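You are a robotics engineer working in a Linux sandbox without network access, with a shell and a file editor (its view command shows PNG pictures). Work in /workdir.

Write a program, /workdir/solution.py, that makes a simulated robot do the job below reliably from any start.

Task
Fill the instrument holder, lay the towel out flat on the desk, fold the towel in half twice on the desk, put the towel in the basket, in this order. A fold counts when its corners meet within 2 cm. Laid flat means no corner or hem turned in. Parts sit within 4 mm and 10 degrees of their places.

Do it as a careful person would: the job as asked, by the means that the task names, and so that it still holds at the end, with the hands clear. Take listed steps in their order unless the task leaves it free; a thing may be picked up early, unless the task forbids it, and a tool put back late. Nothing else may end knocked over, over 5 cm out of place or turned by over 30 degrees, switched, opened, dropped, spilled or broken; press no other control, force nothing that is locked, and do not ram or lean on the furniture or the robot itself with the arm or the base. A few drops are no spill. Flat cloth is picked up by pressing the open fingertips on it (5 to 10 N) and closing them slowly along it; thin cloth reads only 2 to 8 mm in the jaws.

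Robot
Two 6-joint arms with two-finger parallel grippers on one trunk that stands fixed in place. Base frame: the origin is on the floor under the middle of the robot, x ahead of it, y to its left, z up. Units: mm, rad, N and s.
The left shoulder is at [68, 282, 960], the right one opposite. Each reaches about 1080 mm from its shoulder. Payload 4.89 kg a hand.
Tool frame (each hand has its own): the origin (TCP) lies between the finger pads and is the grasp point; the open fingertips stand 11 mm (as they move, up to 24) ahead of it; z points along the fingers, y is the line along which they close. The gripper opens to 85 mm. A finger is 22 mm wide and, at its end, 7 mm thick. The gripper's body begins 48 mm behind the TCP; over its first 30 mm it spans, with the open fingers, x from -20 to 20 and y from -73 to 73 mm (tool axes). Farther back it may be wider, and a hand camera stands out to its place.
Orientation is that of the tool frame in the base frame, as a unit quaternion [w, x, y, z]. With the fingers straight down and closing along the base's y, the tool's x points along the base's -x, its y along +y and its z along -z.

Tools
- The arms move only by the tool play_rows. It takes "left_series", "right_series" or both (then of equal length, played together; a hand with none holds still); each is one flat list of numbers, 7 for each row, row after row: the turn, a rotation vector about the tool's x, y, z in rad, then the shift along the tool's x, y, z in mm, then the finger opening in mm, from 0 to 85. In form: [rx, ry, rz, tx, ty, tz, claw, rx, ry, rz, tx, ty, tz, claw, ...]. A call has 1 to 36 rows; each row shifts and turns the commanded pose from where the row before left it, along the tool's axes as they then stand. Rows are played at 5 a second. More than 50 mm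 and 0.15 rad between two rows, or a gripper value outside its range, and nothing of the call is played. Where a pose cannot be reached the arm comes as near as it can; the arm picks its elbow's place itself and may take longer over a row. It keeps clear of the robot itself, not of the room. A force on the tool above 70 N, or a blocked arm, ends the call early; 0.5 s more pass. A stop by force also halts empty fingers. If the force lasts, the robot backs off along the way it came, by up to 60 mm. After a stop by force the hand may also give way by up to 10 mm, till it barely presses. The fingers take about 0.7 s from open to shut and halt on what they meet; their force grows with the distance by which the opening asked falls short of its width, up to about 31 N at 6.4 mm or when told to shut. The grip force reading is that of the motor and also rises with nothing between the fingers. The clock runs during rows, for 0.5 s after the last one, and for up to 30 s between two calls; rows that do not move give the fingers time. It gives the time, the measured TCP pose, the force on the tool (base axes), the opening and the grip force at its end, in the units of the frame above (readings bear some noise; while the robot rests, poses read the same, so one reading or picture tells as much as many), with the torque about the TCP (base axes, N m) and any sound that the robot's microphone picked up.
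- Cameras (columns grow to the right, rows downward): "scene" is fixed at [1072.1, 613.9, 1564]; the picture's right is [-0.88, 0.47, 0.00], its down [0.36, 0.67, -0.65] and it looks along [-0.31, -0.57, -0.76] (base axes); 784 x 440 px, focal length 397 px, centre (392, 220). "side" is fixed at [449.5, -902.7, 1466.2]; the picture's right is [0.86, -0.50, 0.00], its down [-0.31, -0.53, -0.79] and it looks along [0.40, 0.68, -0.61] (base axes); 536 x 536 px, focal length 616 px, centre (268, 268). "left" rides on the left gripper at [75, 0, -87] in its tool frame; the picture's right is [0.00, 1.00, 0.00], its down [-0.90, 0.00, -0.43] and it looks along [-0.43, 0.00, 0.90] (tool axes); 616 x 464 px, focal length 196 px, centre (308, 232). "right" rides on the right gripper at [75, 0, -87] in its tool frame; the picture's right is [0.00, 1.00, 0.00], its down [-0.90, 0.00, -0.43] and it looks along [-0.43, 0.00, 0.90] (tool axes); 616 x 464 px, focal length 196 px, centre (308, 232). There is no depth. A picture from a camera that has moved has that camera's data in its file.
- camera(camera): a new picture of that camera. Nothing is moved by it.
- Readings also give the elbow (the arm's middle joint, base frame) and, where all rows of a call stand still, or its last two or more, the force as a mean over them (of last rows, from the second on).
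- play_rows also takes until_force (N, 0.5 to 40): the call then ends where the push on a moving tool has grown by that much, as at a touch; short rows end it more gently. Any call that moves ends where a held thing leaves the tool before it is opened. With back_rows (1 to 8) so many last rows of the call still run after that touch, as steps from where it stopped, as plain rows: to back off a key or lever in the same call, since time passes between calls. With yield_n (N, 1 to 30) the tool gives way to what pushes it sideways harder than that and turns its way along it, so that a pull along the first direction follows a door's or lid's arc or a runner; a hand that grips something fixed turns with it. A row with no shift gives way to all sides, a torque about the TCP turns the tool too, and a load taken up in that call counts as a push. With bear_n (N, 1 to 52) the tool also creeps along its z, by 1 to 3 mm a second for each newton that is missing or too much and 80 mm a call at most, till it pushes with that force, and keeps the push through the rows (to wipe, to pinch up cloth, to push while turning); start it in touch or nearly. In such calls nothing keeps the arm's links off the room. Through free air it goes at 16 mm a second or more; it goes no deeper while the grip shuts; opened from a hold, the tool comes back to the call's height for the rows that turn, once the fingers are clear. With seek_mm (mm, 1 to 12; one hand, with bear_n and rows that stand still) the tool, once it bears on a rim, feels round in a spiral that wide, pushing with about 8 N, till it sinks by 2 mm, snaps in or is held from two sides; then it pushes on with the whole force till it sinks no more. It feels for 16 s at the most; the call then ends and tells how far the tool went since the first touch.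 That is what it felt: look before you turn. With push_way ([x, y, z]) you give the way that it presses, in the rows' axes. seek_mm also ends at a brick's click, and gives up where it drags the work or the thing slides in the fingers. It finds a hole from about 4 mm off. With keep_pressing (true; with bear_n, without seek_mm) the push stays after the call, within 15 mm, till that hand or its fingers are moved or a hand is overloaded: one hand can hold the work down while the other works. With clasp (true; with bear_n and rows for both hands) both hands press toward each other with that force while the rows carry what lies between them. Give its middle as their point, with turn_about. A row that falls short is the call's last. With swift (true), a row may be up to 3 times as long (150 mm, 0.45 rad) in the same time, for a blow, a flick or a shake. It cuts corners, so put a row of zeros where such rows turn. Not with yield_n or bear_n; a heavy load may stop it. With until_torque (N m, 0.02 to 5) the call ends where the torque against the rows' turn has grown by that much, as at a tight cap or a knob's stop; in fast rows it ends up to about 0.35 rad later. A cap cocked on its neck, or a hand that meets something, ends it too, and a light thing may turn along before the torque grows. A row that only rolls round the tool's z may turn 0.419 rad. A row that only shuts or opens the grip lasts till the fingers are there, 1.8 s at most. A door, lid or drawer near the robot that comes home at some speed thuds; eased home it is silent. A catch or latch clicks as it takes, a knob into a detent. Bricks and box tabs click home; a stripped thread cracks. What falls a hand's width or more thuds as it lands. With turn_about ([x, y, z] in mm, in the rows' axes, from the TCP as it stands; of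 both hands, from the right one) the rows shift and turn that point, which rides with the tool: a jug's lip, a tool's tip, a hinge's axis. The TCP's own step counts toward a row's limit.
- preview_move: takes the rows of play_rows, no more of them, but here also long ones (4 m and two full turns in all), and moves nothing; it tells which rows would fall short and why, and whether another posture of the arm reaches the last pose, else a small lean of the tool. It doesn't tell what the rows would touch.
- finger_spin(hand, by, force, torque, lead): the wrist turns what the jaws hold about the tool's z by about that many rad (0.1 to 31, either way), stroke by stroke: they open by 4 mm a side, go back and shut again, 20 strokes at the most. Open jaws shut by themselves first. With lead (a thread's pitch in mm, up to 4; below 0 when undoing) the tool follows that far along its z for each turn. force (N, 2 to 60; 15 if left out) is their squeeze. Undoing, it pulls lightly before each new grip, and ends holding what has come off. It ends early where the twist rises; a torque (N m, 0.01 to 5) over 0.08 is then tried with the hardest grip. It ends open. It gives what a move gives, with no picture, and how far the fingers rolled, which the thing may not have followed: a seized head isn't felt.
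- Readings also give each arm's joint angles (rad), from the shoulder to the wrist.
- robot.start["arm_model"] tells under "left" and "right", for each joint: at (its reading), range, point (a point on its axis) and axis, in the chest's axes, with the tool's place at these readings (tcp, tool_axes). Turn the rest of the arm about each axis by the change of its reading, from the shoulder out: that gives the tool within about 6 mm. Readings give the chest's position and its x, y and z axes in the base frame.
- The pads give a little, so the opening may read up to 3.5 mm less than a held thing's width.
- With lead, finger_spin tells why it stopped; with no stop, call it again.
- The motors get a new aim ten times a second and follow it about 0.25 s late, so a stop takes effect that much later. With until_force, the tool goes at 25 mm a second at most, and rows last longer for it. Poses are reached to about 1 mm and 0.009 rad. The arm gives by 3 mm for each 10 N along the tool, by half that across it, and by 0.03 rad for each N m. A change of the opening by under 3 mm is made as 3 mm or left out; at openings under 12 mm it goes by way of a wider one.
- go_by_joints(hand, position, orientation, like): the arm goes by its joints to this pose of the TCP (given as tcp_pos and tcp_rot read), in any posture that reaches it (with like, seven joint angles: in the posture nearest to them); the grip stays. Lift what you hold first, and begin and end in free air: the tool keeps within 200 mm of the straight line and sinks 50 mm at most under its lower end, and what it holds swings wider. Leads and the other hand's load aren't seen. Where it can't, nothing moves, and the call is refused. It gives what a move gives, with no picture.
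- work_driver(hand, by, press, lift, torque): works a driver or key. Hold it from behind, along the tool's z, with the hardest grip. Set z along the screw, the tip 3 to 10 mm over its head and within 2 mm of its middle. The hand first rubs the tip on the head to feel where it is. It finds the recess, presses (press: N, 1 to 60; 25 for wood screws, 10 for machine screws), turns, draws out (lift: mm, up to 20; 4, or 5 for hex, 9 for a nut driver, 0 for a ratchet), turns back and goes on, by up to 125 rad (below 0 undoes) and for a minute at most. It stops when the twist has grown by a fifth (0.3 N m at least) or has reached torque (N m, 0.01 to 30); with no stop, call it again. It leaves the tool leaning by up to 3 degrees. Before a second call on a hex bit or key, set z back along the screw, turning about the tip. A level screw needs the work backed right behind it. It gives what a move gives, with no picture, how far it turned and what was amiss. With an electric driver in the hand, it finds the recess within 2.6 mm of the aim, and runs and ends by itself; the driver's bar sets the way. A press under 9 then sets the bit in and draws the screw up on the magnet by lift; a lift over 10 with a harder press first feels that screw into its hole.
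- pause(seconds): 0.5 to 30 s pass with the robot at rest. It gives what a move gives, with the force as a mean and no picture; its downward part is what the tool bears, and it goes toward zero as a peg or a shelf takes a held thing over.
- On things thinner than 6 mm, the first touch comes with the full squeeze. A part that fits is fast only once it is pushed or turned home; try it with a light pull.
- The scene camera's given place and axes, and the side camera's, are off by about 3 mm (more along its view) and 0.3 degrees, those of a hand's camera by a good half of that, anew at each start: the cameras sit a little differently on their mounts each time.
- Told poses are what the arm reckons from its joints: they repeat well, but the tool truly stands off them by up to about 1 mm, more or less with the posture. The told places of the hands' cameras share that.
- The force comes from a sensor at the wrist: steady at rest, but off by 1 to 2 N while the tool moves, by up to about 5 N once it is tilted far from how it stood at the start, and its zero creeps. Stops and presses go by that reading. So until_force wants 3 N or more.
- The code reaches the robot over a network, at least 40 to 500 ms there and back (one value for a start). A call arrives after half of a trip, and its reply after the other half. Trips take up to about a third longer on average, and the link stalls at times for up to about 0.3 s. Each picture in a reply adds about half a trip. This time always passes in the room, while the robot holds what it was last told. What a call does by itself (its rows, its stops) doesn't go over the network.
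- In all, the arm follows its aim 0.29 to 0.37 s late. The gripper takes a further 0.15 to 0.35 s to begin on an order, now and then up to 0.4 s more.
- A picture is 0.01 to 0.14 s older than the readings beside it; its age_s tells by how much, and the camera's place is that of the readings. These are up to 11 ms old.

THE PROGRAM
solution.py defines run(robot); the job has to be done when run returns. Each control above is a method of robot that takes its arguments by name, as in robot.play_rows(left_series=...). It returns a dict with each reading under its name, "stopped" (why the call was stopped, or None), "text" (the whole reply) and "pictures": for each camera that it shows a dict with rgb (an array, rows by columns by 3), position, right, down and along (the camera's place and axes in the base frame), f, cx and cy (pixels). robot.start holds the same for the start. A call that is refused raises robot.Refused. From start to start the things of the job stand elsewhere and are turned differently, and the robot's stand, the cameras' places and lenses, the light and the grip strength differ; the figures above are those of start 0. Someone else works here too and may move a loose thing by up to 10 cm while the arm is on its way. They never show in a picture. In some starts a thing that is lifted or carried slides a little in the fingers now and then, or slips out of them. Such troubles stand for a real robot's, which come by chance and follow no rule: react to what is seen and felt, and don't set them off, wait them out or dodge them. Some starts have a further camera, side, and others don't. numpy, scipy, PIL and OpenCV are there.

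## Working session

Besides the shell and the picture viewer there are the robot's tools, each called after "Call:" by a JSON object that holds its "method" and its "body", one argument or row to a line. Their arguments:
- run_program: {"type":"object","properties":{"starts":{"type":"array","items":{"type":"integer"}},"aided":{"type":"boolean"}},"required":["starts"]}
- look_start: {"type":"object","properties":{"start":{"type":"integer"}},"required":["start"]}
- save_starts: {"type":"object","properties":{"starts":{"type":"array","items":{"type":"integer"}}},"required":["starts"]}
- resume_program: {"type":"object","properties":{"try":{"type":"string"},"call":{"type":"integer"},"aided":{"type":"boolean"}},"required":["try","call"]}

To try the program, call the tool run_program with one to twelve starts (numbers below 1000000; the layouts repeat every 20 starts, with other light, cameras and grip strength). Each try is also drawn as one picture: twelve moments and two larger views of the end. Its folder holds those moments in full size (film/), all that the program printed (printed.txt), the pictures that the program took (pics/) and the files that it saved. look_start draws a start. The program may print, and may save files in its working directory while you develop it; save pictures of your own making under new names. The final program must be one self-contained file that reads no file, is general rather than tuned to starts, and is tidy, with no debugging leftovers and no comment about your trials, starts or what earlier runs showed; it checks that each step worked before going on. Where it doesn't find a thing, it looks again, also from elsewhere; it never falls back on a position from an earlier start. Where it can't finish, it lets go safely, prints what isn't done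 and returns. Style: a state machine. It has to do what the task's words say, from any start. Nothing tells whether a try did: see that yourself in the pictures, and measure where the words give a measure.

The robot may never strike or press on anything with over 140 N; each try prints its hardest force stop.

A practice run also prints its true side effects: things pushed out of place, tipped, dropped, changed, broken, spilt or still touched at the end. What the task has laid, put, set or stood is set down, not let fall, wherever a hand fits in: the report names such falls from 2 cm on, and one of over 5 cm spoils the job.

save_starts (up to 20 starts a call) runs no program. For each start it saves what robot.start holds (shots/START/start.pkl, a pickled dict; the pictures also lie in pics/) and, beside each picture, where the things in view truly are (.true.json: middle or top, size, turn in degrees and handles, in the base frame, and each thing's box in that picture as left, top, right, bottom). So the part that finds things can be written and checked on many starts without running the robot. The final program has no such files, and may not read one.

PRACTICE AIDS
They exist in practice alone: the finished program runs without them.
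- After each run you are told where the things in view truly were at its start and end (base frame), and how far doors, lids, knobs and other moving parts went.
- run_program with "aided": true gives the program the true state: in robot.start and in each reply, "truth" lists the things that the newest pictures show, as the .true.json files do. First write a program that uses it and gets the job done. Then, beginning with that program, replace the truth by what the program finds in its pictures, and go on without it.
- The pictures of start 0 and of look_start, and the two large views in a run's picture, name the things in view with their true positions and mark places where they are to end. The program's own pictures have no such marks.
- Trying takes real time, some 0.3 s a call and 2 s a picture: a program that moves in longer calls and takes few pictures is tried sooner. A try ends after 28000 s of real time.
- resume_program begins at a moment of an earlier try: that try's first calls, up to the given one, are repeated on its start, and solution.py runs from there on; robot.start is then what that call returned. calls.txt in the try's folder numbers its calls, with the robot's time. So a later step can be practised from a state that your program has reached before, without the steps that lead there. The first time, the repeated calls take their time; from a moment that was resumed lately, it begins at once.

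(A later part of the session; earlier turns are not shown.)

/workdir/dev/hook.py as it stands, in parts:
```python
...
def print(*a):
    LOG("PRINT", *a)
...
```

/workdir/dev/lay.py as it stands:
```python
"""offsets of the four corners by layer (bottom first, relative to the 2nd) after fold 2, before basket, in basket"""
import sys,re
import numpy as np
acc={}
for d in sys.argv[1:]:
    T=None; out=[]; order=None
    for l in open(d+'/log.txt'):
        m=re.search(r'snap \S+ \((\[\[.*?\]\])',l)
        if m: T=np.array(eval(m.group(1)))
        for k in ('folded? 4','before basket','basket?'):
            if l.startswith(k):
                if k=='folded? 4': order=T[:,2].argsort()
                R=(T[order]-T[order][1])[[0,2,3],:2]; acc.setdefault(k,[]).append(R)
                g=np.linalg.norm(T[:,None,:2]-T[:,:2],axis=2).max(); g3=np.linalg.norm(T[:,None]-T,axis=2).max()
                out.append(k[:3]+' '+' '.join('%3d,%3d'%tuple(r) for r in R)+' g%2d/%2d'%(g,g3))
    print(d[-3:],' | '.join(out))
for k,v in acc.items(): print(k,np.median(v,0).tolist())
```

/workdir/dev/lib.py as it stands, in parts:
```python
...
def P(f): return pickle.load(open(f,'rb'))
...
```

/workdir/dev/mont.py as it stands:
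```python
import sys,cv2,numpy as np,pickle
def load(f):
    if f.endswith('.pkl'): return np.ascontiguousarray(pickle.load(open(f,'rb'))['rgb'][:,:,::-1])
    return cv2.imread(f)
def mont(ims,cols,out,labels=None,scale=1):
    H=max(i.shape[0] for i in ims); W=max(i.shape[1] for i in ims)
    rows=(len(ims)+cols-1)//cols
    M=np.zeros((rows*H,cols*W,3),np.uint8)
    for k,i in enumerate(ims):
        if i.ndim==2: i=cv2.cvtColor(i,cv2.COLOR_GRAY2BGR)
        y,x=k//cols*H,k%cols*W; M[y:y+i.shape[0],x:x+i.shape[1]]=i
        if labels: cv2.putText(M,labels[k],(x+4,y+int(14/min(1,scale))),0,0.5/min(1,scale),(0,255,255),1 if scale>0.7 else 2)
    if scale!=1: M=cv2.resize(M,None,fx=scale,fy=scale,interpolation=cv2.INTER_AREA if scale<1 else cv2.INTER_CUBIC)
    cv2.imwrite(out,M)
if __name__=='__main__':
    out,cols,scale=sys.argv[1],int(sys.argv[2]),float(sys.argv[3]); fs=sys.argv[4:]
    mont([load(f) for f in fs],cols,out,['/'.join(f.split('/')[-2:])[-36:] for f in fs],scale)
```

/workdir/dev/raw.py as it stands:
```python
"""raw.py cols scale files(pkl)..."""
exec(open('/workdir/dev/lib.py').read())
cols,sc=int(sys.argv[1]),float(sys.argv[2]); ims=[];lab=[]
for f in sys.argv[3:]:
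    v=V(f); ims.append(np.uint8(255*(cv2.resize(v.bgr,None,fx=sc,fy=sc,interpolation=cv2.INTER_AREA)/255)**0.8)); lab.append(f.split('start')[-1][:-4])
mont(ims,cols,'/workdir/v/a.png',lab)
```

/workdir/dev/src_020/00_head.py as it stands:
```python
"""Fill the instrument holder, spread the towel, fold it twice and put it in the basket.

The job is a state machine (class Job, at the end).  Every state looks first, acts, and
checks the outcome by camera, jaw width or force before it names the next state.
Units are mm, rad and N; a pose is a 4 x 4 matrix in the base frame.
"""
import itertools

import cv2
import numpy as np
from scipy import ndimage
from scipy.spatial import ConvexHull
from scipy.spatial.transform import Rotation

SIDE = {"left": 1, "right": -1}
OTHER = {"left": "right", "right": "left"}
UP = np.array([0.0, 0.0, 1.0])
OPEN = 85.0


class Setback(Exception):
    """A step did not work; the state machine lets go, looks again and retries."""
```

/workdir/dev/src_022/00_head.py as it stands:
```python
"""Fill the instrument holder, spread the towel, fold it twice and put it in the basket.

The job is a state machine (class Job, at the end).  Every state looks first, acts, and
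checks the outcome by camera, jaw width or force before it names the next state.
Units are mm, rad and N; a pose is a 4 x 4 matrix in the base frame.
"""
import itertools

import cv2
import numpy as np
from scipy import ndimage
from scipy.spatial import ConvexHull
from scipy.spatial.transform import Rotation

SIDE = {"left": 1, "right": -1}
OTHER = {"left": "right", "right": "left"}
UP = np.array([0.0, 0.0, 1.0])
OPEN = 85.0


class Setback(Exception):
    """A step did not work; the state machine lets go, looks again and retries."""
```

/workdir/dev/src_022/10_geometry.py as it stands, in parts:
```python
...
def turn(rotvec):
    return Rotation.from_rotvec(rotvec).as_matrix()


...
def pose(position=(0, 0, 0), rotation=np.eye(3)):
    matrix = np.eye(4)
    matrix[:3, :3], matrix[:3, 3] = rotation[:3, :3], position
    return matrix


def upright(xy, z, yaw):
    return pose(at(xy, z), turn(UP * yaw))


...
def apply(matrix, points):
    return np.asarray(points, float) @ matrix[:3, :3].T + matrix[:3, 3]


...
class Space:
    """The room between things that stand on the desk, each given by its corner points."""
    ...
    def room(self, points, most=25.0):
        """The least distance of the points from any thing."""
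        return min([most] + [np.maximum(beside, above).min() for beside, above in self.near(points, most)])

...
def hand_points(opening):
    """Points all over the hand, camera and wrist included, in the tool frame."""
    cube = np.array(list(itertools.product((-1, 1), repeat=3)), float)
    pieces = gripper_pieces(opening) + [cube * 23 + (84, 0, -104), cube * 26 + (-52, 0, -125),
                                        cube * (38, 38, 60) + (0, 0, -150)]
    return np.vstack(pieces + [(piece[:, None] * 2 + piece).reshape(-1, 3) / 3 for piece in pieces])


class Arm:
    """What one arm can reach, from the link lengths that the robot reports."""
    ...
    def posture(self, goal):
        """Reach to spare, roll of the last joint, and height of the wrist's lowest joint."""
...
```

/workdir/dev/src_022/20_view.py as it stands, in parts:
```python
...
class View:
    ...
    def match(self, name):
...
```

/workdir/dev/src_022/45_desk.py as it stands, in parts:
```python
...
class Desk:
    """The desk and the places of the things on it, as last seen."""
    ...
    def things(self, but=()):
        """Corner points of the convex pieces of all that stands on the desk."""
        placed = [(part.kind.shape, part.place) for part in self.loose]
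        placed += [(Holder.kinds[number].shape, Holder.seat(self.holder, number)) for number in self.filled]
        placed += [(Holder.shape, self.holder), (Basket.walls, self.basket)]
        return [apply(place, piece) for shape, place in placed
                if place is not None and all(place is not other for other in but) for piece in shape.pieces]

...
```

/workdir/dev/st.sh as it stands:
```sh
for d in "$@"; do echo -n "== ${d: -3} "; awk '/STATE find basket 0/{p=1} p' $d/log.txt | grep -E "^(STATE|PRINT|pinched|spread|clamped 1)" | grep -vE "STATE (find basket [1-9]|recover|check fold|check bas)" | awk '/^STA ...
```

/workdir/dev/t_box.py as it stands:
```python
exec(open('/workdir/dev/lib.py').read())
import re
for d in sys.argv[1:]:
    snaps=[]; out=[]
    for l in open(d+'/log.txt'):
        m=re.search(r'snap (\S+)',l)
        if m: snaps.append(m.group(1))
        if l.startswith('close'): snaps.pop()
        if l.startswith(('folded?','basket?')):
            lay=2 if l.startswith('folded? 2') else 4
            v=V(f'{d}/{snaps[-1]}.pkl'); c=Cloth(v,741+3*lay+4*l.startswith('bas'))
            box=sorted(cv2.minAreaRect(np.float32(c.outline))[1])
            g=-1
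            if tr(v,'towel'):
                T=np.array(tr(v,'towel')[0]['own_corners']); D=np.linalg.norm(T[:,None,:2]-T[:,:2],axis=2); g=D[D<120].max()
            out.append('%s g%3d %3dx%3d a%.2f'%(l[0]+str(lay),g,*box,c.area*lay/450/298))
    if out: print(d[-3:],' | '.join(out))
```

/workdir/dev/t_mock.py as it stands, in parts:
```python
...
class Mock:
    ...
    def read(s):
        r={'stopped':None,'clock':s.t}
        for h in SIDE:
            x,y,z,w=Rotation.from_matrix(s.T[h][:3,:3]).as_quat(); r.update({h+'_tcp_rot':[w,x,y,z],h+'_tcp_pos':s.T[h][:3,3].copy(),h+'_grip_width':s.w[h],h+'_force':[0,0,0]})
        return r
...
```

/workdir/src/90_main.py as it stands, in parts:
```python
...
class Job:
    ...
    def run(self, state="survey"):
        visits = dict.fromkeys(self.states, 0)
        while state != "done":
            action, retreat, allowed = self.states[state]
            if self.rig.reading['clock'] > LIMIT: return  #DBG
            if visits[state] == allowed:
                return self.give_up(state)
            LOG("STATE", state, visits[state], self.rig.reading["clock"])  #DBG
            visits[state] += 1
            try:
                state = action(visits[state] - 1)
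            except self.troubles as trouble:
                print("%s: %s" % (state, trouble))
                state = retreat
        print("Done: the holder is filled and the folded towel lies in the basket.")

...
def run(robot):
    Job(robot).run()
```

```bash
cd /workdir; bash dev/st.sh runs/023_* | sed 's/; basket@[0-9]*//; s/the holder is filled and the/DONE/; s/@[0-9]* / /g'; python3 dev/lay.py runs/023_*; python3 dev/t_box.py runs/023_*
```

```text
== 130 ; corner r4.4; tail l4.4; diagonal g538; neighbour r4.0; flat g260; ck@369; fold [10.4,2.3]; fold@440; put !forced; corner r6.8; tail l0.0 l0.0 !the left hand pinched no clo; tail l4.0; diagonal g432; tail r4.0; diagonal g538; neighbour r4.4; flat g241; ck@786; over [2.3,2.3] g262
== 146 ; corner r8.4; tail l8.0; diagonal g514; tail r4.8; diagonal g536; neighbour r4.1; flat g236; ck@481; over [2.4,2.8] g256; ck@547; fold [2.4,2.4]; fold@630; put !forced; corner r8.4; tail l0.0 l0.0 !the left hand pinched no clo; tail l0.0 l0.0 !the left hand pinched no clo; corner r8.0; tail l11.2; diagonal g315; tail l4.1; diagonal g449
== t72 ; corner r4.4; tail l4.4; diagonal g538; neighbour r4.8; flat g257; ck@495; fold [2.8,2.8]; fold@574; put !DONE
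== t78 ; corner r4.8; tail l8.4; diagonal g526; tail l4.3; diagonal g535; neighbour r4.3; flat g243; ck !the towel does not lie flat; corner r6.4; tail l6.0; diagonal g468; tail r4.3; diagonal g509; neighbour r0.0 r0.0 !the right hand pinched no cl; tail r4.3; diagonal g513; neighbour r0.0 r0.0 !the right hand pinched no cl; corner r6.0; tail l4.3; diagonal g476; tail r4.1; diagonal g536; neighbour r4.1; flat g252; ck@956; over [2.8,2.8] g259; ck@1046; fold [3.2,2.8]
== t80 ; corner r3.2; tail l4.0; diagonal g538; neighbour r4.8; flat g243; ck !the towel does not lie flat; corner r4.8; tail l8.8; diagonal g458; tail r4.5; diagonal g488; tail l4.5; diagonal g538; neighbour r4.5; flat g245; ck !the towel does not lie flat; corner r6.4; tail l4.5; diagonal g537; neighbour r4.5; flat g256; ck@789; fold [2.9,2.9]; fold@853; put !forced; corner r12.5; tail !the towel is not in view; tail l0.0 l0.0 !the left hand pinched no clo
== t82 ; corner r3.7; tail l6.5; diagonal g418; tail r4.0; diagonal g538; neighbour r3.7; flat g253; ck !a move ended early: stopped ; corner r4.3; tail l0.0 l0.0 !the left hand pinched no clo; tail l0.0 l0.0 !the left hand pinched no clo; corner r10.8; tail l4.3; diagonal g347; tail r4.0; diagonal g538; neighbour r4.0; flat g249; ck@748; over [2.5,2.5] g261; ck@843; fold [2.8,2.5]; fold@918; put !DONE
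== t85 ; corner r7.5; tail l8.4; diagonal g436; tail l7.5; diagonal g450; tail r4.8; diagonal g472; tail l3.9; diagonal g535; neighbour r4.5; flat g248; ck !the towel does not lie flat; corner r4.5; tail l4.5; diagonal g538; neighbour r4.5; flat g251; ck@719; over [2.7,2.7] g258; ck@811; fold [2.7,2.7]; fold@873; put !DONE
== t87 ; corner r3.7; tail l3.9; diagonal g537; neighbour r4.4; flat g246; ck !the towel does not lie flat; corner r4.4; tail l3.7; diagonal g539; neighbour r3.7; flat g261; ck@501; fold [2.3,2.3]; fold@577; put !DONE
== t91 ; corner r7.0; tail l4.3; diagonal g533; neighbour r3.9; flat g253; ck@373; over [2.3,2.3] g260; ck@439; fold [2.3,2.3]; fold@517; put !DONE
== t96 ; corner r4.3; tail l7.1; diagonal g536; neighbour r4.3; flat g261; ck !the towel does not lie flat; corner r4.3; tail l4.3; diagonal g536; neighbour r4.0; flat g253; ck@475; over [2.8,2.8] g261; ck@552; fold [2.8,2.8]; fold@623; put !DONE
== t97 ; corner r8.8; tail l2.4; diagonal g441; tail r5.2; diagonal g534; neighbour r4.0; flat g208; ck@417; over [2.9,2.4] g258; ck@496; fold [2.4,2.9]; fold@560; put !DONE
== t99 ; corner r3.6; tail l8.1; diagonal g532; tail l3.9; diagonal g537; neighbour r4.5; flat g252; ck@371; over [2.7,2.7] g259; ck@433; fold [2.4,2.7]; fold@503; put !forced; corner r6.9; tail l9.9; diagonal g346; tail l5.1; diagonal g416; tail r6.9; diagonal g537; neighbour r4.5; flat g249; ck !the towel does not lie flat; corner r3.9
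130 fol  -5,  1   9, -6   6,-10 g15/26 | bef  -2, -5   5,  8   8,  1 g14/24 | bas  -6, -4   7,  8  11,  1 g17/28
146 fol  -5,  3   4, -6   2, -4 g12/20 | bef  -4, -4   6,  3   4, -2 g12/19 | bas  -4, -4  11,  4  11, -1 g17/24
t72 fol  -6,  3   7, -5   6, -4 g15/24 | bef  -2, -5   5,  6   4,  4 g13/27 | bas  -4, -6  12,  7  13,  3 g20/29
t78 
t80 fol  -7,  4   3, -5   2, -5 g13/25 | bef  -5, -7   4,  2   5, -1 g12/26 | bas  -6, -7   8,  4  12,  1 g19/28
t82 fol  -7,  3   6, -3   4, -3 g14/26 | bef  -3, -6   3,  5   2,  2 g12/27 | bas  -8, -5   4,  5   5,  1 g15/29
t85 fol  -3,  2  -1, -2  -3, -2 g 4/19 | bef  -2, -3   2, -2   2, -6 g 6/20 | bas -10, -7   3, -2   5, -6 g15/24
t87 fol  -5,  1   6, -3  -1, -3 g11/21 | bef  -1, -4   3,  6   2, -3 g10/26 | bas  -2, -2   6,  6   6, -4 g11/21
t91 fol  -3,  1   1, -4  -2, -3 g 6/20 | bef  -1, -2   5,  1   2, -4 g 6/19 | bas  -7, -5   5,  2   3, -3 g13/21
t96 fol  -3,  2   7, -5   4, -3 g12/18 | bef  -2, -2   5,  7   2,  2 g11/17 | bas   0, -1   9,  8  10,  4 g12/21
t97 fol  -3,  0   4, -3   0, -5 g 7/24 | bef   0, -3   2,  3   3, -3 g 6/24 | bas  -3, -4   6,  4   7, -2 g12/26
t99 fol  -4,  3  -2, -2  -7,  2 g 7/20 | bef  -3, -3   2, -3  -3,-11 g11/19 | bas   0, -2   9, -4   6,-13 g14/24
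folded? 4 [[-5.0, 2.0], [4.0, -4.0], [2.0, -3.0]]
before basket [[-2.0, -4.0], [4.0, 3.0], [2.0, -2.0]]
basket? [[-4.0, -4.0], [7.0, 4.0], [7.0, -1.0]]
130 f2 g  9 232x303 a1.02 | f4 g 15 155x233 a1.03 | b4 g 17 158x237 a1.03
146 f2 g 10 226x303 a0.99 | f4 g 12 149x235 a1.00 | b4 g 17 154x233 a0.97
t72 f2 g 10 229x303 a1.01 | f4 g 15 153x236 a1.04 | b4 g 20 154x236 a1.00
t80 f2 g 10 227x300 a0.99 | f4 g 13 151x231 a1.00 | b4 g 19 152x230 a0.97
t82 f2 g 10 230x303 a1.01 | f4 g 14 153x235 a1.04 | b4 g 15 155x232 a0.97
t85 f2 g  8 229x302 a1.01 | f4 g  4 146x236 a0.99 | b4 g 15 152x233 a1.00
t87 f2 g  9 231x304 a1.02 | f4 g 11 154x234 a1.04 | b4 g 11 153x233 a0.99
t91 f2 g  7 229x303 a1.00 | f4 g  6 150x237 a1.01 | b4 g 13 152x237 a1.00
t96 f2 g  8 229x302 a1.01 | f4 g 12 151x234 a1.02 | b4 g 12 155x234 a0.96
t97 f2 g  6 229x302 a1.00 | f4 g  7 150x237 a1.01 | b4 g 12 154x236 a0.99
t99 f2 g  8 227x301 a0.99 | f4 g  7 151x235 a1.01 | b4 g 14 151x233 a0.97
```

```bash
cd /workdir; grep -n "STATE check flat 0" -A24 runs/023_start82/log.txt | cut -c1-300; cat > dev/t.py <<'E'
exec(open('/workdir/dev/lib.py').read())
last=None
for f in sorted(glob.glob(sys.argv[1]+'/s*.pkl')):
    t=[(np.round(x['centre']).astype(int).tolist(),round(x['tilt'])) for x in P(f)['truth'] or [] if x['name']=='tube shaker']
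    if len(t)==2 and t!=last: print(f[-14:],t); last=t
E
python3 dev/t.py runs/023_start82 | tail -8
```

```text
266:STATE check flat 0 399.1
267-  #162 play_ t=402.8 rt=825 14  L [683.9, 194.8, 1006.5] F[-0.06, 0.05, -0.53] w64.5 R [817.0, -115.5, 1019.9] F[0.5, -0.38, -0.53] w85.2 
268-  #163 snap s037_right ([[1003.0, -7.0, 765.0], [1002.0, -282.0, 775.0], [584.0, -238.0, 745.0], [666.0, 48.0, 743.0]], 0.79, 775.0)
269-flat? [[586.0, -238.0], [1019.0, -279.0], [1132.0, 183.0], [665.0, 47.0]] [  14.3 -177.4  -37.1    2.5] [  2.7   2.4 215.8   9.9] 154.85 0.79
270-  #164 play_ t=407.9 rt=831 11  L [959.4, 60.3, 831.9] F[0.8, -0.6, -1.5] w5.6 R [984.9, -177.7, 833.3] F[0.9, -0.4, -0.4] w6.5 
271-  #165 play_ t=409.6 rt=834 4  L [960.5, 61.8, 772.1] F[0.1, 0.2, -0.5] w5.6 R [984.9, -179.0, 771.5] F[0.9, -0.2, 0.8] w6.5 
272-  #166 play_ t=411.1 rt=837 3 {'bear_n': 6} L [961.8, 60.8, 767.0] F[-1.0, 0.57, 1.82] w5.9 R [984.8, -178.6, 770.1] F[0.88, -1.15, 2.92] w6.5 
273-  #167 play_ t=414.0 rt=845 10 {'bear_n': 6} L [976.6, -21.0, 769.2] F[0.1, 0.1, -2.0] w5.6 R [985.9, -261.0, 769.5] F[1.3, 3.4, 12.7] w6.5 
274-  #168 play_ t=415.5 rt=849 3  L [976.8, -21.0, 808.9] F[0.4, -0.5, -3.1] w5.6 R [985.5, -263.1, 801.1] F[0.7, -0.6, -1.1] w6.5 
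275-  #169 play_ t=419.2 rt=852 14  L [682.9, 196.6, 1004.2] F[-0.27, 0.38, -0.8] w5.6 R [817.9, -115.9, 1020.1] F[0.46, -0.65, -0.44] w85.2 
276-  #170 snap s038_right ([[1096.0, -102.0, 746.0], [1011.0, -373.0, 749.0], [584.0, -236.0, 746.0], [667.0, 46.0, 743.0]], 0.98, 749.0)
277-flat? [[586.0, -236.0], [1021.0, -359.0], [1094.0, -99.0], [668.0, 45.0]] [-2.2 27.8  0.4  5.6] [1.6 5.2 0.9 7.3] 11.44 0.97
278-  #171 play_ t=424.0 rt=857 13  L [998.3, -83.5, 825.9] F[0.4, -0.1, -2.6] w5.6 R [942.7, -319.0, 833.0] F[0.8, -0.1, -0.3] w5.3 
279-  #172 play_ t=425.9 rt=860 4  L [1001.6, -82.6, 793.1] F[0.3, -1.0, -3.4] w5.6 R [943.1, -318.6, 777.1] F[0.8, -0.7, -0.6] w5.3 stopped in row 4 (left hand): the arm was blocked (forearm on something outside); the commanded pose is now the measured one
280-PRINT check flat: a move ended early: stopped in row 4 (left hand): the arm was blocked (forearm on something outside); the commanded pose is now the measured one
281-STATE recover towel 0 425.9
282-  #173 play_ t=427.7 rt=863 2  L [1001.8, -82.8, 794.3] F[0.5, -0.84, -3.24] w29.4 
283-  #174 play_ t=429.8 rt=865 6  L [1001.3, -82.7, 849.6] F[0.8, -0.1, -2.5] w65.7 
284-  #175 play_ t=431.5 rt=866 2  R [943.3, -318.5, 777.3] F[0.32, -0.44, -0.88] w30.4 
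285-  #176 play_ t=433.6 rt=868 6  R [943.5, -318.4, 837.6] F[1.0, -1.0, -0.8] w66.3 
286-STATE find basket 1 433.6
287-  #177 play_ t=437.4 rt=870 13  R [830.1, -479.6, 1039.8] F[0.42, -0.67, -0.55] w85.2 
288-  #178 snap s039_right ([[1096.0, -102.0, 746.0], [1011.0, -373.0, 749.0], [584.0, -236.0, 746.0], [667.0, 46.0, 743.0]], 0.98, 749.0)
289-  #179 play_ t=440.1 rt=874 7  R [829.8, -330.1, 1040.3] F[0.33, -0.14, -0.4] w85.2 
290-  #180 snap s040_right ([[1096.0, -102.0, 746.0], [1011.0, -373.0, 749.0], [584.0, -236.0, 746.0], [667.0, 46.0, 743.0]], 0.98, 749.0)
/s001_left.pkl [([643, -18, 775], 0), ([640, 188, 775], 0)]
/s022_left.pkl [([643, -18, 775], 0), ([961, 132, 809], 1)]
/s023_left.pkl [([643, -18, 775], 0), ([961, 129, 781], 0)]
/s025_left.pkl [([900, 124, 809], 0), ([961, 129, 781], 0)]
/s026_left.pkl [([899, 124, 781], 0), ([961, 129, 781], 0)]
s038_right.pkl [([899, 124, 781], 0), ([964, 117, 784], 27)]
s051_right.pkl [([899, 124, 781], 0), ([953, 114, 777], 76)]
```

```bash
cd /workdir; python3 dev/raw.py 3 1 runs/023_start82/s037_right.pkl runs/023_start82/s038_right.pkl runs/023_start82/s036_right.pkl; sed -n 254,265p runs/023_start82/log.txt | cut -c1-220
```

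```text
  #153 play_ t=370.9 rt=725 14 {'until_force': 4} R [692.4, -105.1, 763.4] F[0.4, -0.8, 2.0] w53.9 stopped in row 13 (right hand): the force on the tool changed by as much as was asked; the commanded pose now lies on the
  #154 play_ t=374.8 rt=742 7 {'bear_n': 6} R [692.5, -104.6, 766.6] F[1.33, 0.18, 6.9] w3.7 
pinched right 3.7 [ 692.5 -104.6  766.6]
STATE lay flat 0 374.8
  #155 play_ t=377.0 rt=751 7  L [730.8, 99.4, 959.4] F[0.3, 0.1, -1.7] w4.0 R [672.5, -119.6, 956.8] F[0.6, -0.5, -1.2] w3.7 
  #156 play_ t=381.9 rt=768 20  L [486.2, -38.5, 1253.7] F[0.63, -0.51, -1.37] w4.0 R [488.2, -252.0, 1254.3] F[0.86, -0.5, -0.78] w3.7 
  #157 play_ t=384.7 rt=777 15 {'until_force': 4} L [486.1, -19.0, 1254.0] F[0.5, -3.1, -1.2] w4.0 R [487.6, -272.4, 1254.5] F[0.5, 3.1, -0.6] w3.7 stopped in row 10 (right hand): the force on the tool changed by as much
spread 253.28 [ 0.5 -3.1 -1.2] [ 0.5  3.1 -0.6] 4.0 3.7
  #158 play_ t=388.4 rt=790 13  L [487.0, -18.3, 834.0] F[0.68, -4.42, -0.92] w4.0 R [487.3, -273.1, 834.3] F[1.24, 3.97, -1.01] w3.7 
  #159 play_ t=394.4 rt=811 25  L [979.3, -14.1, 775.6] F[0.38, -4.8, -0.13] w4.0 R [987.0, -273.9, 778.7] F[0.52, 3.96, 0.14] w3.7 
  #160 play_ t=397.1 rt=818 2  L [978.1, -15.5, 776.3] F[0.5, -0.2, -1.13] w27.9 R [987.0, -273.4, 779.4] F[0.91, 0.04, -0.6] w27.6 
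  #161 play_ t=399.1 rt=822 6  L [991.9, -12.1, 811.4] F[0.0, -0.1, -2.2] w64.5 R [996.1, -275.1, 806.5] F[0.5, -0.2, -0.6] w64.8 
```

View /workdir/v/a.png

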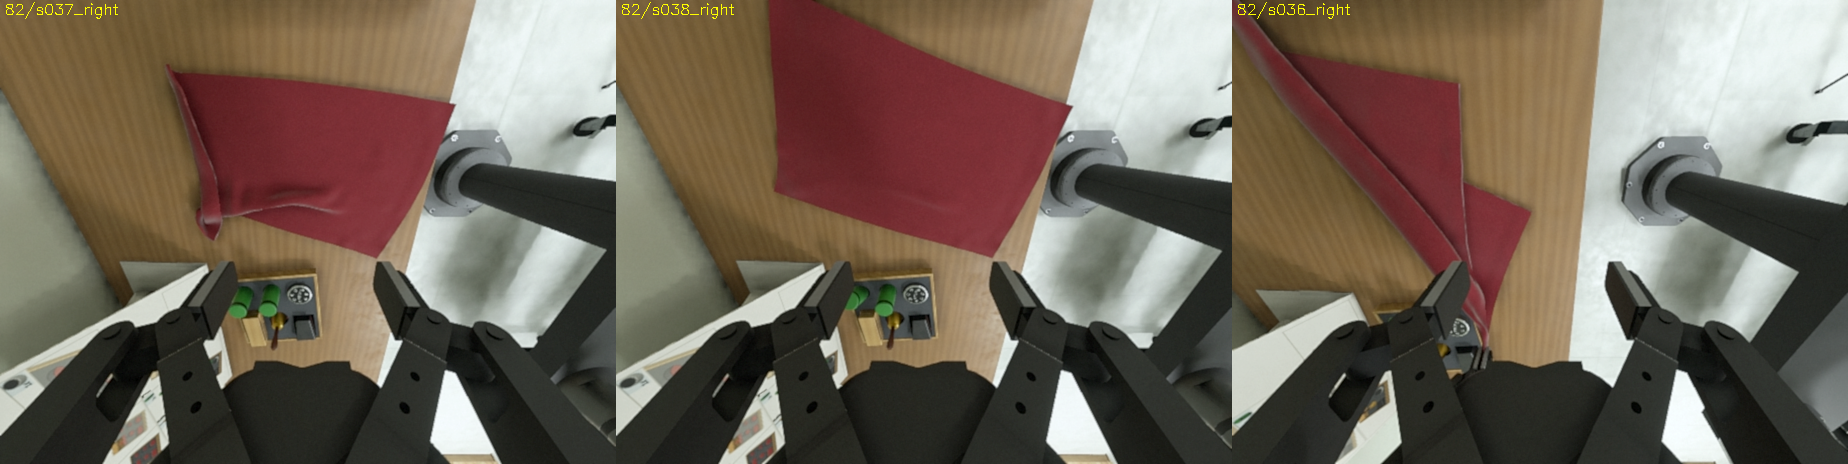

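```bash
cd /workdir; grep -A22 "^#172 " runs/023_start82/texts.txt | grep -E "left_|stopped" | cut -c1-200; cat > dev/fk.py <<'E'
exec(open('/workdir/dev/lib.py').read())
import re
S=pickle.load(open('/workdir/shots/0/start.pkl','rb'))
def fk(hand,q):
    m=S['arm_model'][hand]; T=np.eye(4); pts=[]; axs=[]
    for a0,p,ax,a in zip(m['at'],m['point'],m['axis'],q):
        pts.append(apply(T,p)); axs.append(T[:3,:3]@ax); T=T@pose(p,turn(np.array(ax)*(a-a0)))@pose(-np.array(p))
    return np.array(pts+[apply(T,m['tcp'])])+S['chest position'],np.array(axs)
def calls(d):
    for t in re.split(r'^#',open(d+'/texts.txt').read(),flags=re.M)[1:]:
        r={k:np.array(eval(v)) for k,v in re.findall(r'^(\w+_(?:tcp_pos|tcp_rot|joint angles|grip_width)): (.*)$',t,re.M)}
        if 'left_joint angles' in r: yield int(t.split()[0]),r
def toolof(r,h):
    w,x,y,z=r[h+'_tcp_rot']; return pose(r[h+'_tcp_pos'],Rotation.from_quat([x,y,z,w]).as_matrix())
E
cat > dev/t.py <<'E'
exec(open('/workdir/dev/fk.py').read())
a=Arm(S,'left'); print(vars(a))
for n,r in calls('runs/023_start82'):
    if n in (159,166,167,172):
        p,ax=fk('left',r['left_joint angles']); T=toolof(r,'left'); print(n,p[3:].round().tolist(),ax[4],a.posture(T),np.arccos(-T[2,2]))
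E
python3 dev/t.py
```

```text
left_tcp_pos: [1001.6, -82.6, 793.1]
left_tcp_rot: [0.48, 0.691, 0.532, 0.095]
left_force: [0.3, -1.0, -3.4]
left_moment: [-0.22, -0.33, 0.02]
left_grip_width: 5.6
left_finger_force: 0.0
left_joint angles: [0.281, 1.606, 0.0, 0.246, 2.831, 1.201, -1.349]
left_elbow: [466.1, 295.1, 945.0]
{'base': array([ 59.9, 419.9, 959.8]), 'offset': np.float64(-133.98756999999998), 'wrist': np.float64(100.04201999999998), 'tool': np.float64(242.04818), 'length': np.float64(816.9844730273162)}
159 [[461.0, 292.0, 1017.0], [830.0, 182.0, 944.0], [794.0, 60.0, 944.0], [920.0, 15.0, 901.0], [979.0, -14.0, 775.0]] [-0.29 -0.96  0.  ] (np.float64(10.421133813968027), np.float64(-0.46549356211093934), np.float64(945.0947079354606)) 0.4773267959556186
166 [[471.0, 335.0, 1029.0], [852.0, 263.0, 978.0], [829.0, 138.0, 978.0], [940.0, 95.0, 902.0], [961.0, 60.0, 766.0]] [-0.19 -0.98 -0.  ] (np.float64(9.243411974804872), np.float64(-1.3212723468388978), np.float64(978.6418761364134)) 0.29446398648241884
167 [[467.0, 308.0, 1009.0], [840.0, 213.0, 936.0], [808.0, 90.0, 936.0], [929.0, 31.0, 892.0], [977.0, -20.0, 768.0]] [-0.25 -0.97 -0.  ] (np.float64(9.925288083409782), np.float64(-1.3451466465074673), np.float64(936.3714592262179)) 0.5176847078886805
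172 [[466.0, 295.0, 945.0], [828.0, 191.0, 836.0], [793.0, 69.0, 836.0], [910.0, -3.0, 867.0], [1002.0, -82.0, 793.0]] [-0.28 -0.96 -0.  ] (np.float64(6.395430728732322), np.float64(-1.3496389300247433), np.float64(836.2893678556336)) 1.0226377582632422
```

View /workdir/start0/pics/000_scene.png

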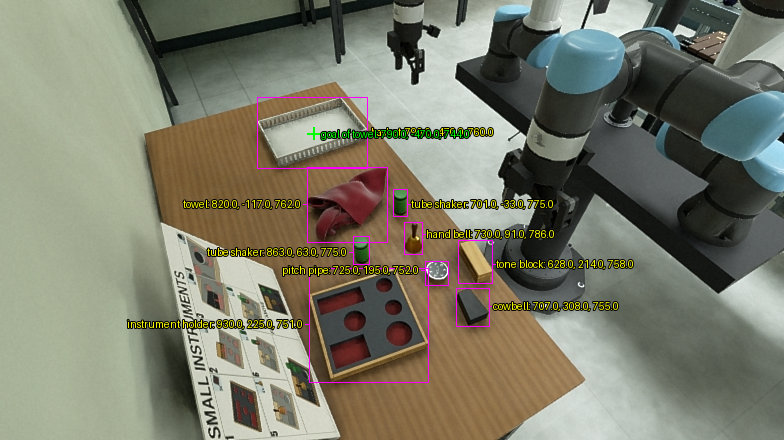

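```bash
cd /workdir; cat > dev/t_room.py <<'E'
exec(open('/workdir/dev/fk.py').read())
import collections
R=collections.defaultdict(list)
for d in sys.argv[1:]:
    st={}; s=None; desk=Desk(None); desk.filled=set(range(6)); on=False
    for l in open(d+'/log.txt'):
        if l.startswith('STATE'): s=' '.join(l.split()[1:-2]); on|=s=='find basket'
        m=re.match(r'  #(\d+)',l)
        if m and on: st[int(m.group(1))]=s
        m=re.match(r'(holder|basket) \[(.*?)\] (\S+)',l)
        if m: setattr(desk,m.group(1),upright(np.array(m.group(2).split(),float),740,np.radians(float(m.group(3)))))
    sp=Space(desk.things()); best={}
    for n,r in calls(d):
        if n in st:
            for h in SIDE:
                T=toolof(r,h); a=sp.room(apply(T,hand_points(float(r[h+'_grip_width']))),60); b=sp.room(fk(h,r[h+'_joint angles'])[0][4:7],150)
                for k,v in (((st[n],h,'hand'),a),((st[n],h,'wrist'),b-60)): best[k]=min(best.get(k,(1e9,)),(round(v),d[-3:]+'#%d'%n))
    for k,v in best.items(): R[k].append(v)
for k in sorted(R):
    v=sorted(R[k])[:5]
    if v[0][0]<40: print(k,v)
E
python3 dev/t_room.py runs/02[123]_*; grep -B9 -A12 "clamped 1 \[10.4" runs/023_start130/log.txt | cut -c1-210
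```

```text
('check flat', 'left', 'hand') [(-5, 't76#261'), (-5, 't96#197'), (-3, 't56#219'), (-1, 't62#348'), (-1, 't82#281')]
('check flat', 'left', 'wrist') [(-7, 't82#172'), (19, 't56#184'), (19, 't62#385'), (19, 't76#303'), (19, 't85#230')]
('check flat', 'right', 'hand') [(19, 't82#172'), (28, 't85#236'), (36, 't64#241'), (37, 't49#202'), (37, 't53#276')]
('find basket', 'left', 'hand') [(27, 't62#136'), (27, 't87#159'), (30, 't85#138'), (35, 't65#188'), (44, 't82#177')]
('find basket', 'left', 'wrist') [(-1, 't82#177'), (72, 't62#136'), (78, 't85#138'), (84, 't87#159'), (90, '110#112')]
('fold', 'left', 'hand') [(27, 't85#361'), (37, 't58#298'), (40, 't78#389'), (41, 't76#332'), (42, 't56#242')]
('fold', 'left', 'wrist') [(38, 't85#362'), (65, 't99#203'), (66, 't52#265'), (66, 't79#194'), (67, 't58#309')]
('fold', 'right', 'hand') [(27, 't85#339'), (36, 't67#188'), (36, 't96#241'), (38, 't56#226'), (39, '126#157')]
('lay diagonal', 'right', 'hand') [(4, 't60#190'), (4, 't71#151'), (5, 't62#225'), (5, 't64#194'), (5, 't80#148')]
('lay flat', 'left', 'hand') [(-12, 't85#222'), (13, 't62#343'), (14, 't72#201'), (14, 't87#188'), (15, 't67#144')]
('lay flat', 'left', 'wrist') [(26, 't56#176'), (27, 't85#281'), (27, 't96#145'), (30, 't76#209'), (33, 't62#342')]
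('lay flat', 'right', 'hand') [(31, 't85#222'), (35, 't96#145'), (38, 't56#177'), (38, 't58#187'), (39, 't78#159')]
('put in basket', 'right', 'hand') [(0, 't80#378'), (1, '146#316'), (3, 't75#283'), (3, 't85#420'), (3, 't99#298')]
('recover towel', 'left', 'hand') [(31, 't82#173'), (60, '130#259'), (60, '146#320'), (60, 't48#160'), (60, 't51#151')]
('recover towel', 'left', 'wrist') [(-8, 't82#173'), (68, 't78#262'), (90, '130#259'), (90, '146#320'), (90, 't48#160')]
('recover towel', 'right', 'hand') [(20, 't82#173'), (43, 't62#256'), (46, 't64#165'), (51, 't76#179'), (55, 't87#414')]
('take corner', 'right', 'hand') [(10, 't64#176'), (14, 't53#195'), (18, 't60#318'), (23, 't76#224'), (24, 't62#492')]
('take tail', 'left', 'hand') [(4, 't51#127'), (4, 't87#192'), (6, 't85#153'), (12, 't48#136'), (12, 't99#140')]
('take tail', 'left', 'wrist') [(32, 't80#217'), (33, 't85#153'), (34, 't65#283'), (39, 't48#136'), (47, 't87#192')]
('take tail', 'right', 'hand') [(23, 't64#178'), (26, 't85#187'), (27, 't60#320'), (29, 't53#197'), (33, 't58#205')]
('turn over', 'left', 'hand') [(1, 't76#289'), (3, 't96#224'), (6, 't56#211'), (6, 't77#362'), (8, 't62#377')]
('turn over', 'left', 'wrist') [(26, 't76#289'), (28, 't96#224'), (29, 't85#323'), (31, 't62#377'), (32, 't56#211')]
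('turn over', 'right', 'hand') [(29, 't85#305'), (38, 't64#213'), (38, 't96#204'), (39, 't76#270'), (40, 't56#192')]
  #181 play_ t=407.6 rt=730 3 {'bear_n': 6} L [661.7, 33.7, 769.0] F[0.37, 0.5, 4.53] w6.0 R [663.0, -215.0, 769.7] F[-1.0, -0.98, 3.85] w6.0 
  #182 play_ t=408.8 rt=735 2 {'bear_n': 6} L [658.5, 34.7, 769.2] F[2.3, -1.0, 4.8] w6.0 R [661.8, -213.9, 769.8] F[1.3, -1.5, 6.2] w5.6 
  #183 play_ t=410.1 rt=738 3  L [657.6, 35.1, 805.9] F[0.5, -0.5, -0.7] w6.0 R [660.6, -213.3, 807.1] F[-0.2, 0.4, -0.4] w6.0 
  #184 play_ t=412.9 rt=741 10  L [682.5, 250.3, 1004.2] F[0.44, 0.04, 0.11] w6.0 R [589.0, -58.6, 1018.6] F[-0.56, 0.18, 0.33] w85.2 
  #185 snap s043_right ([[1029.0, -239.0, 744.0], [1026.0, 59.0, 744.0], [574.0, 52.0, 732.0], [575.0, -237.0, 746.0]], 1.0, 746.0)
square [[580.0, -238.0], [1040.0, -240.0], [1038.0, 62.0], [583.0, 55.0]] ([], [[1029, -239, 744], [1026, 59, 744], [574, 52, 732], [575, -237, 746]])
  #186 play_ t=416.8 rt=745 10  L [525.6, 33.5, 825.2] F[1.3, 5.2, -0.5] w56.8 R [526.1, -216.2, 826.7] F[1.9, 0.3, 4.0] w57.2 
  #187 play_ t=418.7 rt=747 6  L [571.3, 33.0, 755.8] F[0.8, 4.4, -0.6] w56.8 R [571.4, -216.0, 755.2] F[1.8, -0.6, 3.8] w57.2 
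  #188 play_ t=421.3 rt=754 3  L [571.3, 33.0, 756.3] F[1.29, 4.67, 0.23] w10.4 R [571.4, -216.1, 755.2] F[1.63, -0.7, 3.82] w2.3 
clamped 1 [10.4, 2.3]
  #189 play_ t=426.1 rt=775 19  L [702.3, 32.9, 954.8] F[0.38, -0.63, -0.16] w10.0 R [700.8, -214.8, 955.7] F[-0.27, 0.12, 0.21] w2.3 
  #190 snap s044_left ([[914.0, -233.0, 745.0], [908.0, 64.0, 744.0], [697.0, 51.0, 938.0], [700.0, -236.0, 946.0]], 0.56, 949.0)
  #191 snap s045_right ([[914.0, -233.0, 745.0], [908.0, 64.0, 744.0], [697.0, 51.0, 938.0], [700.0, -236.0, 946.0]], 0.56, 949.0)
far {'left': array([908.2,  64.2]), 'right': array([ 919.7, -231.2])}
  #192 play_ t=430.4 rt=790 15  L [855.1, 34.5, 827.9] F[0.6, -0.49, -0.2] w10.0 R [861.2, -215.9, 827.6] F[0.33, 0.06, 0.0] w2.3 
  #193 snap s046_left ([[914.0, -233.0, 745.0], [908.0, 64.0, 744.0], [850.0, 52.0, 811.0], [861.0, -237.0, 818.0]], 0.51, 821.0)
  #194 snap s047_right ([[914.0, -233.0, 745.0], [908.0, 64.0, 744.0], [850.0, 52.0, 811.0], [861.0, -237.0, 818.0]], 0.51, 821.0)
far {'left': array([907.8,  64.6]), 'right': array([ 917. , -232.2])}
  #195 play_ t=433.3 rt=802 8  L [894.0, 35.1, 778.3] F[0.47, -0.51, 0.02] w10.0 R [900.8, -213.8, 777.7] F[0.01, 0.32, 0.31] w2.3 
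release at [898.1 -89.8] 0.02 {'left': array([12.9,  6. ]), 'right': array([15.7,  6. ])} [894.   35.1 778.3] [ 900.8 -213.8  777.7]
  #196 play_ t=434.9 rt=806 2  L [893.9, 35.0, 778.4] F[0.59, -0.58, -0.32] w16.0 R [900.7, -213.9, 777.7] F[0.13, 0.29, 0.35] w15.6 
  #197 play_ t=436.9 rt=810 6  L [901.3, 35.2, 831.7] F[0.7, 0.0, -0.8] w52.0 R [910.4, -214.1, 847.2] F[-0.1, 0.5, 0.1] w52.0 
```

```bash
cd /workdir; python3 - <<'E'
import re,subprocess
fs=[]
for d in ('runs/023_start82','runs/023_start78','runs/023_start130','runs/023_start146'):
    last=None
    for l in open(d+'/log.txt'):
        m=re.search(r'snap (\S+) (.*)',l)
        if m: last=m.groups()
        if l.startswith('corner'): c=l.strip()
        if l.startswith('PRINT') and 'pinched no' in l: fs.append(f'{d}/{last[0]}.pkl'); print(d[-3:],last,c)
subprocess.run(['python3','dev/raw.py','4','0.75']+fs)
E
```

```text
t82 ('s042_left', '([[674.0, -239.0, 743.0], [681.0, -282.0, 743.0], [653.0, -202.0, 743.0], [714.0, -233.0, 743.0]], 0.15, 963.0)') corner left [ 654.9 -197.5] 0.98 -57.08 0.0
t82 ('s043_left', '([[660.0, -241.0, 743.0], [698.0, -275.0, 743.0], [645.0, -201.0, 743.0], [708.0, -233.0, 746.0]], 0.14, 963.0)') corner left [ 648.  -198.8] 0.97 -58.43 0.0
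t78 ('s044_right', '([[943.0, -296.0, 755.0], [761.0, -244.0, 747.0], [735.0, 140.0, 840.0], [719.0, 43.0, 748.0]], 0.4, 903.0)') corner right [ 764.4 -243.1] 1.0 47.46 0.0
t78 ('s047_right', '([[946.0, -295.0, 747.0], [767.0, -248.0, 747.0], [742.0, 143.0, 835.0], [719.0, 42.0, 747.0]], 0.39, 903.0)') corner right [ 770.6 -247.1] 1.0 48.12 0.0
130 ('s067_left', '([[732.0, -209.0, 744.0], [736.0, -218.0, 887.0], [710.0, -235.0, 846.0], [759.0, -249.0, 744.0]], 0.12, 962.0)') corner left [ 731.9 -211.4] 0.24 -99.49 0.0
146 ('s078_left', '([[731.0, -202.0, 910.0], [729.0, -230.0, 743.0], [709.0, -206.0, 852.0], [715.0, -203.0, 884.0]], 0.13, 971.0)') corner left [ 729.6 -228.1] 0.87 -115.04 0.0
146 ('s079_left', '([[735.0, -211.0, 898.0], [764.0, -237.0, 745.0], [790.0, -251.0, 743.0], [708.0, -207.0, 875.0]], 0.15, 969.0)') corner left [ 754.  -236.6] 0.0 -100.24 0.0
```

View /workdir/v/a.png

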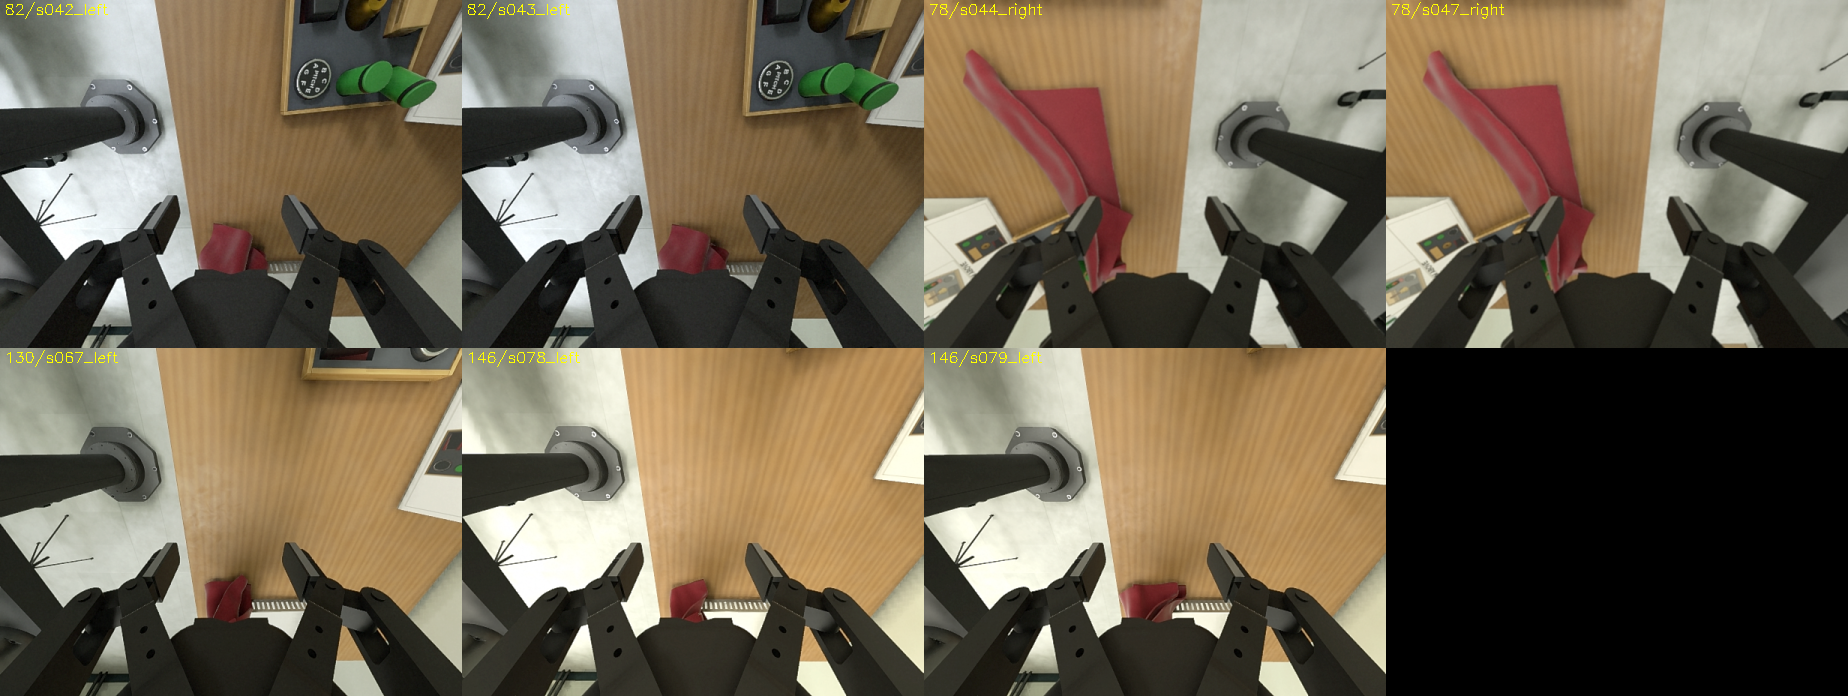

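```bash
cd /workdir/dev; wc -l src/*.py; cat src/00_head.py src/10_geometry.py src/20_view.py
```

```text
wc: 'src/*.py': No such file or directory
cat: src/00_head.py: No such file or directory
cat: src/10_geometry.py: No such file or directory
cat: src/20_view.py: No such file or directory
```

```bash
cd /workdir/dev; cat src/35_cloth.py src/40_robot.py
```

```text
cat: src/35_cloth.py: No such file or directory
cat: src/40_robot.py: No such file or directory
```

```bash
cd /workdir/dev; cat src/45_desk.py src/60_towel.py
```

```text
cat: src/45_desk.py: No such file or directory
cat: src/60_towel.py: No such file or directory
```

```bash
cd /workdir/dev; cat src/65_towel_states.py
```

```text
cat: src/65_towel_states.py: No such file or directory
```

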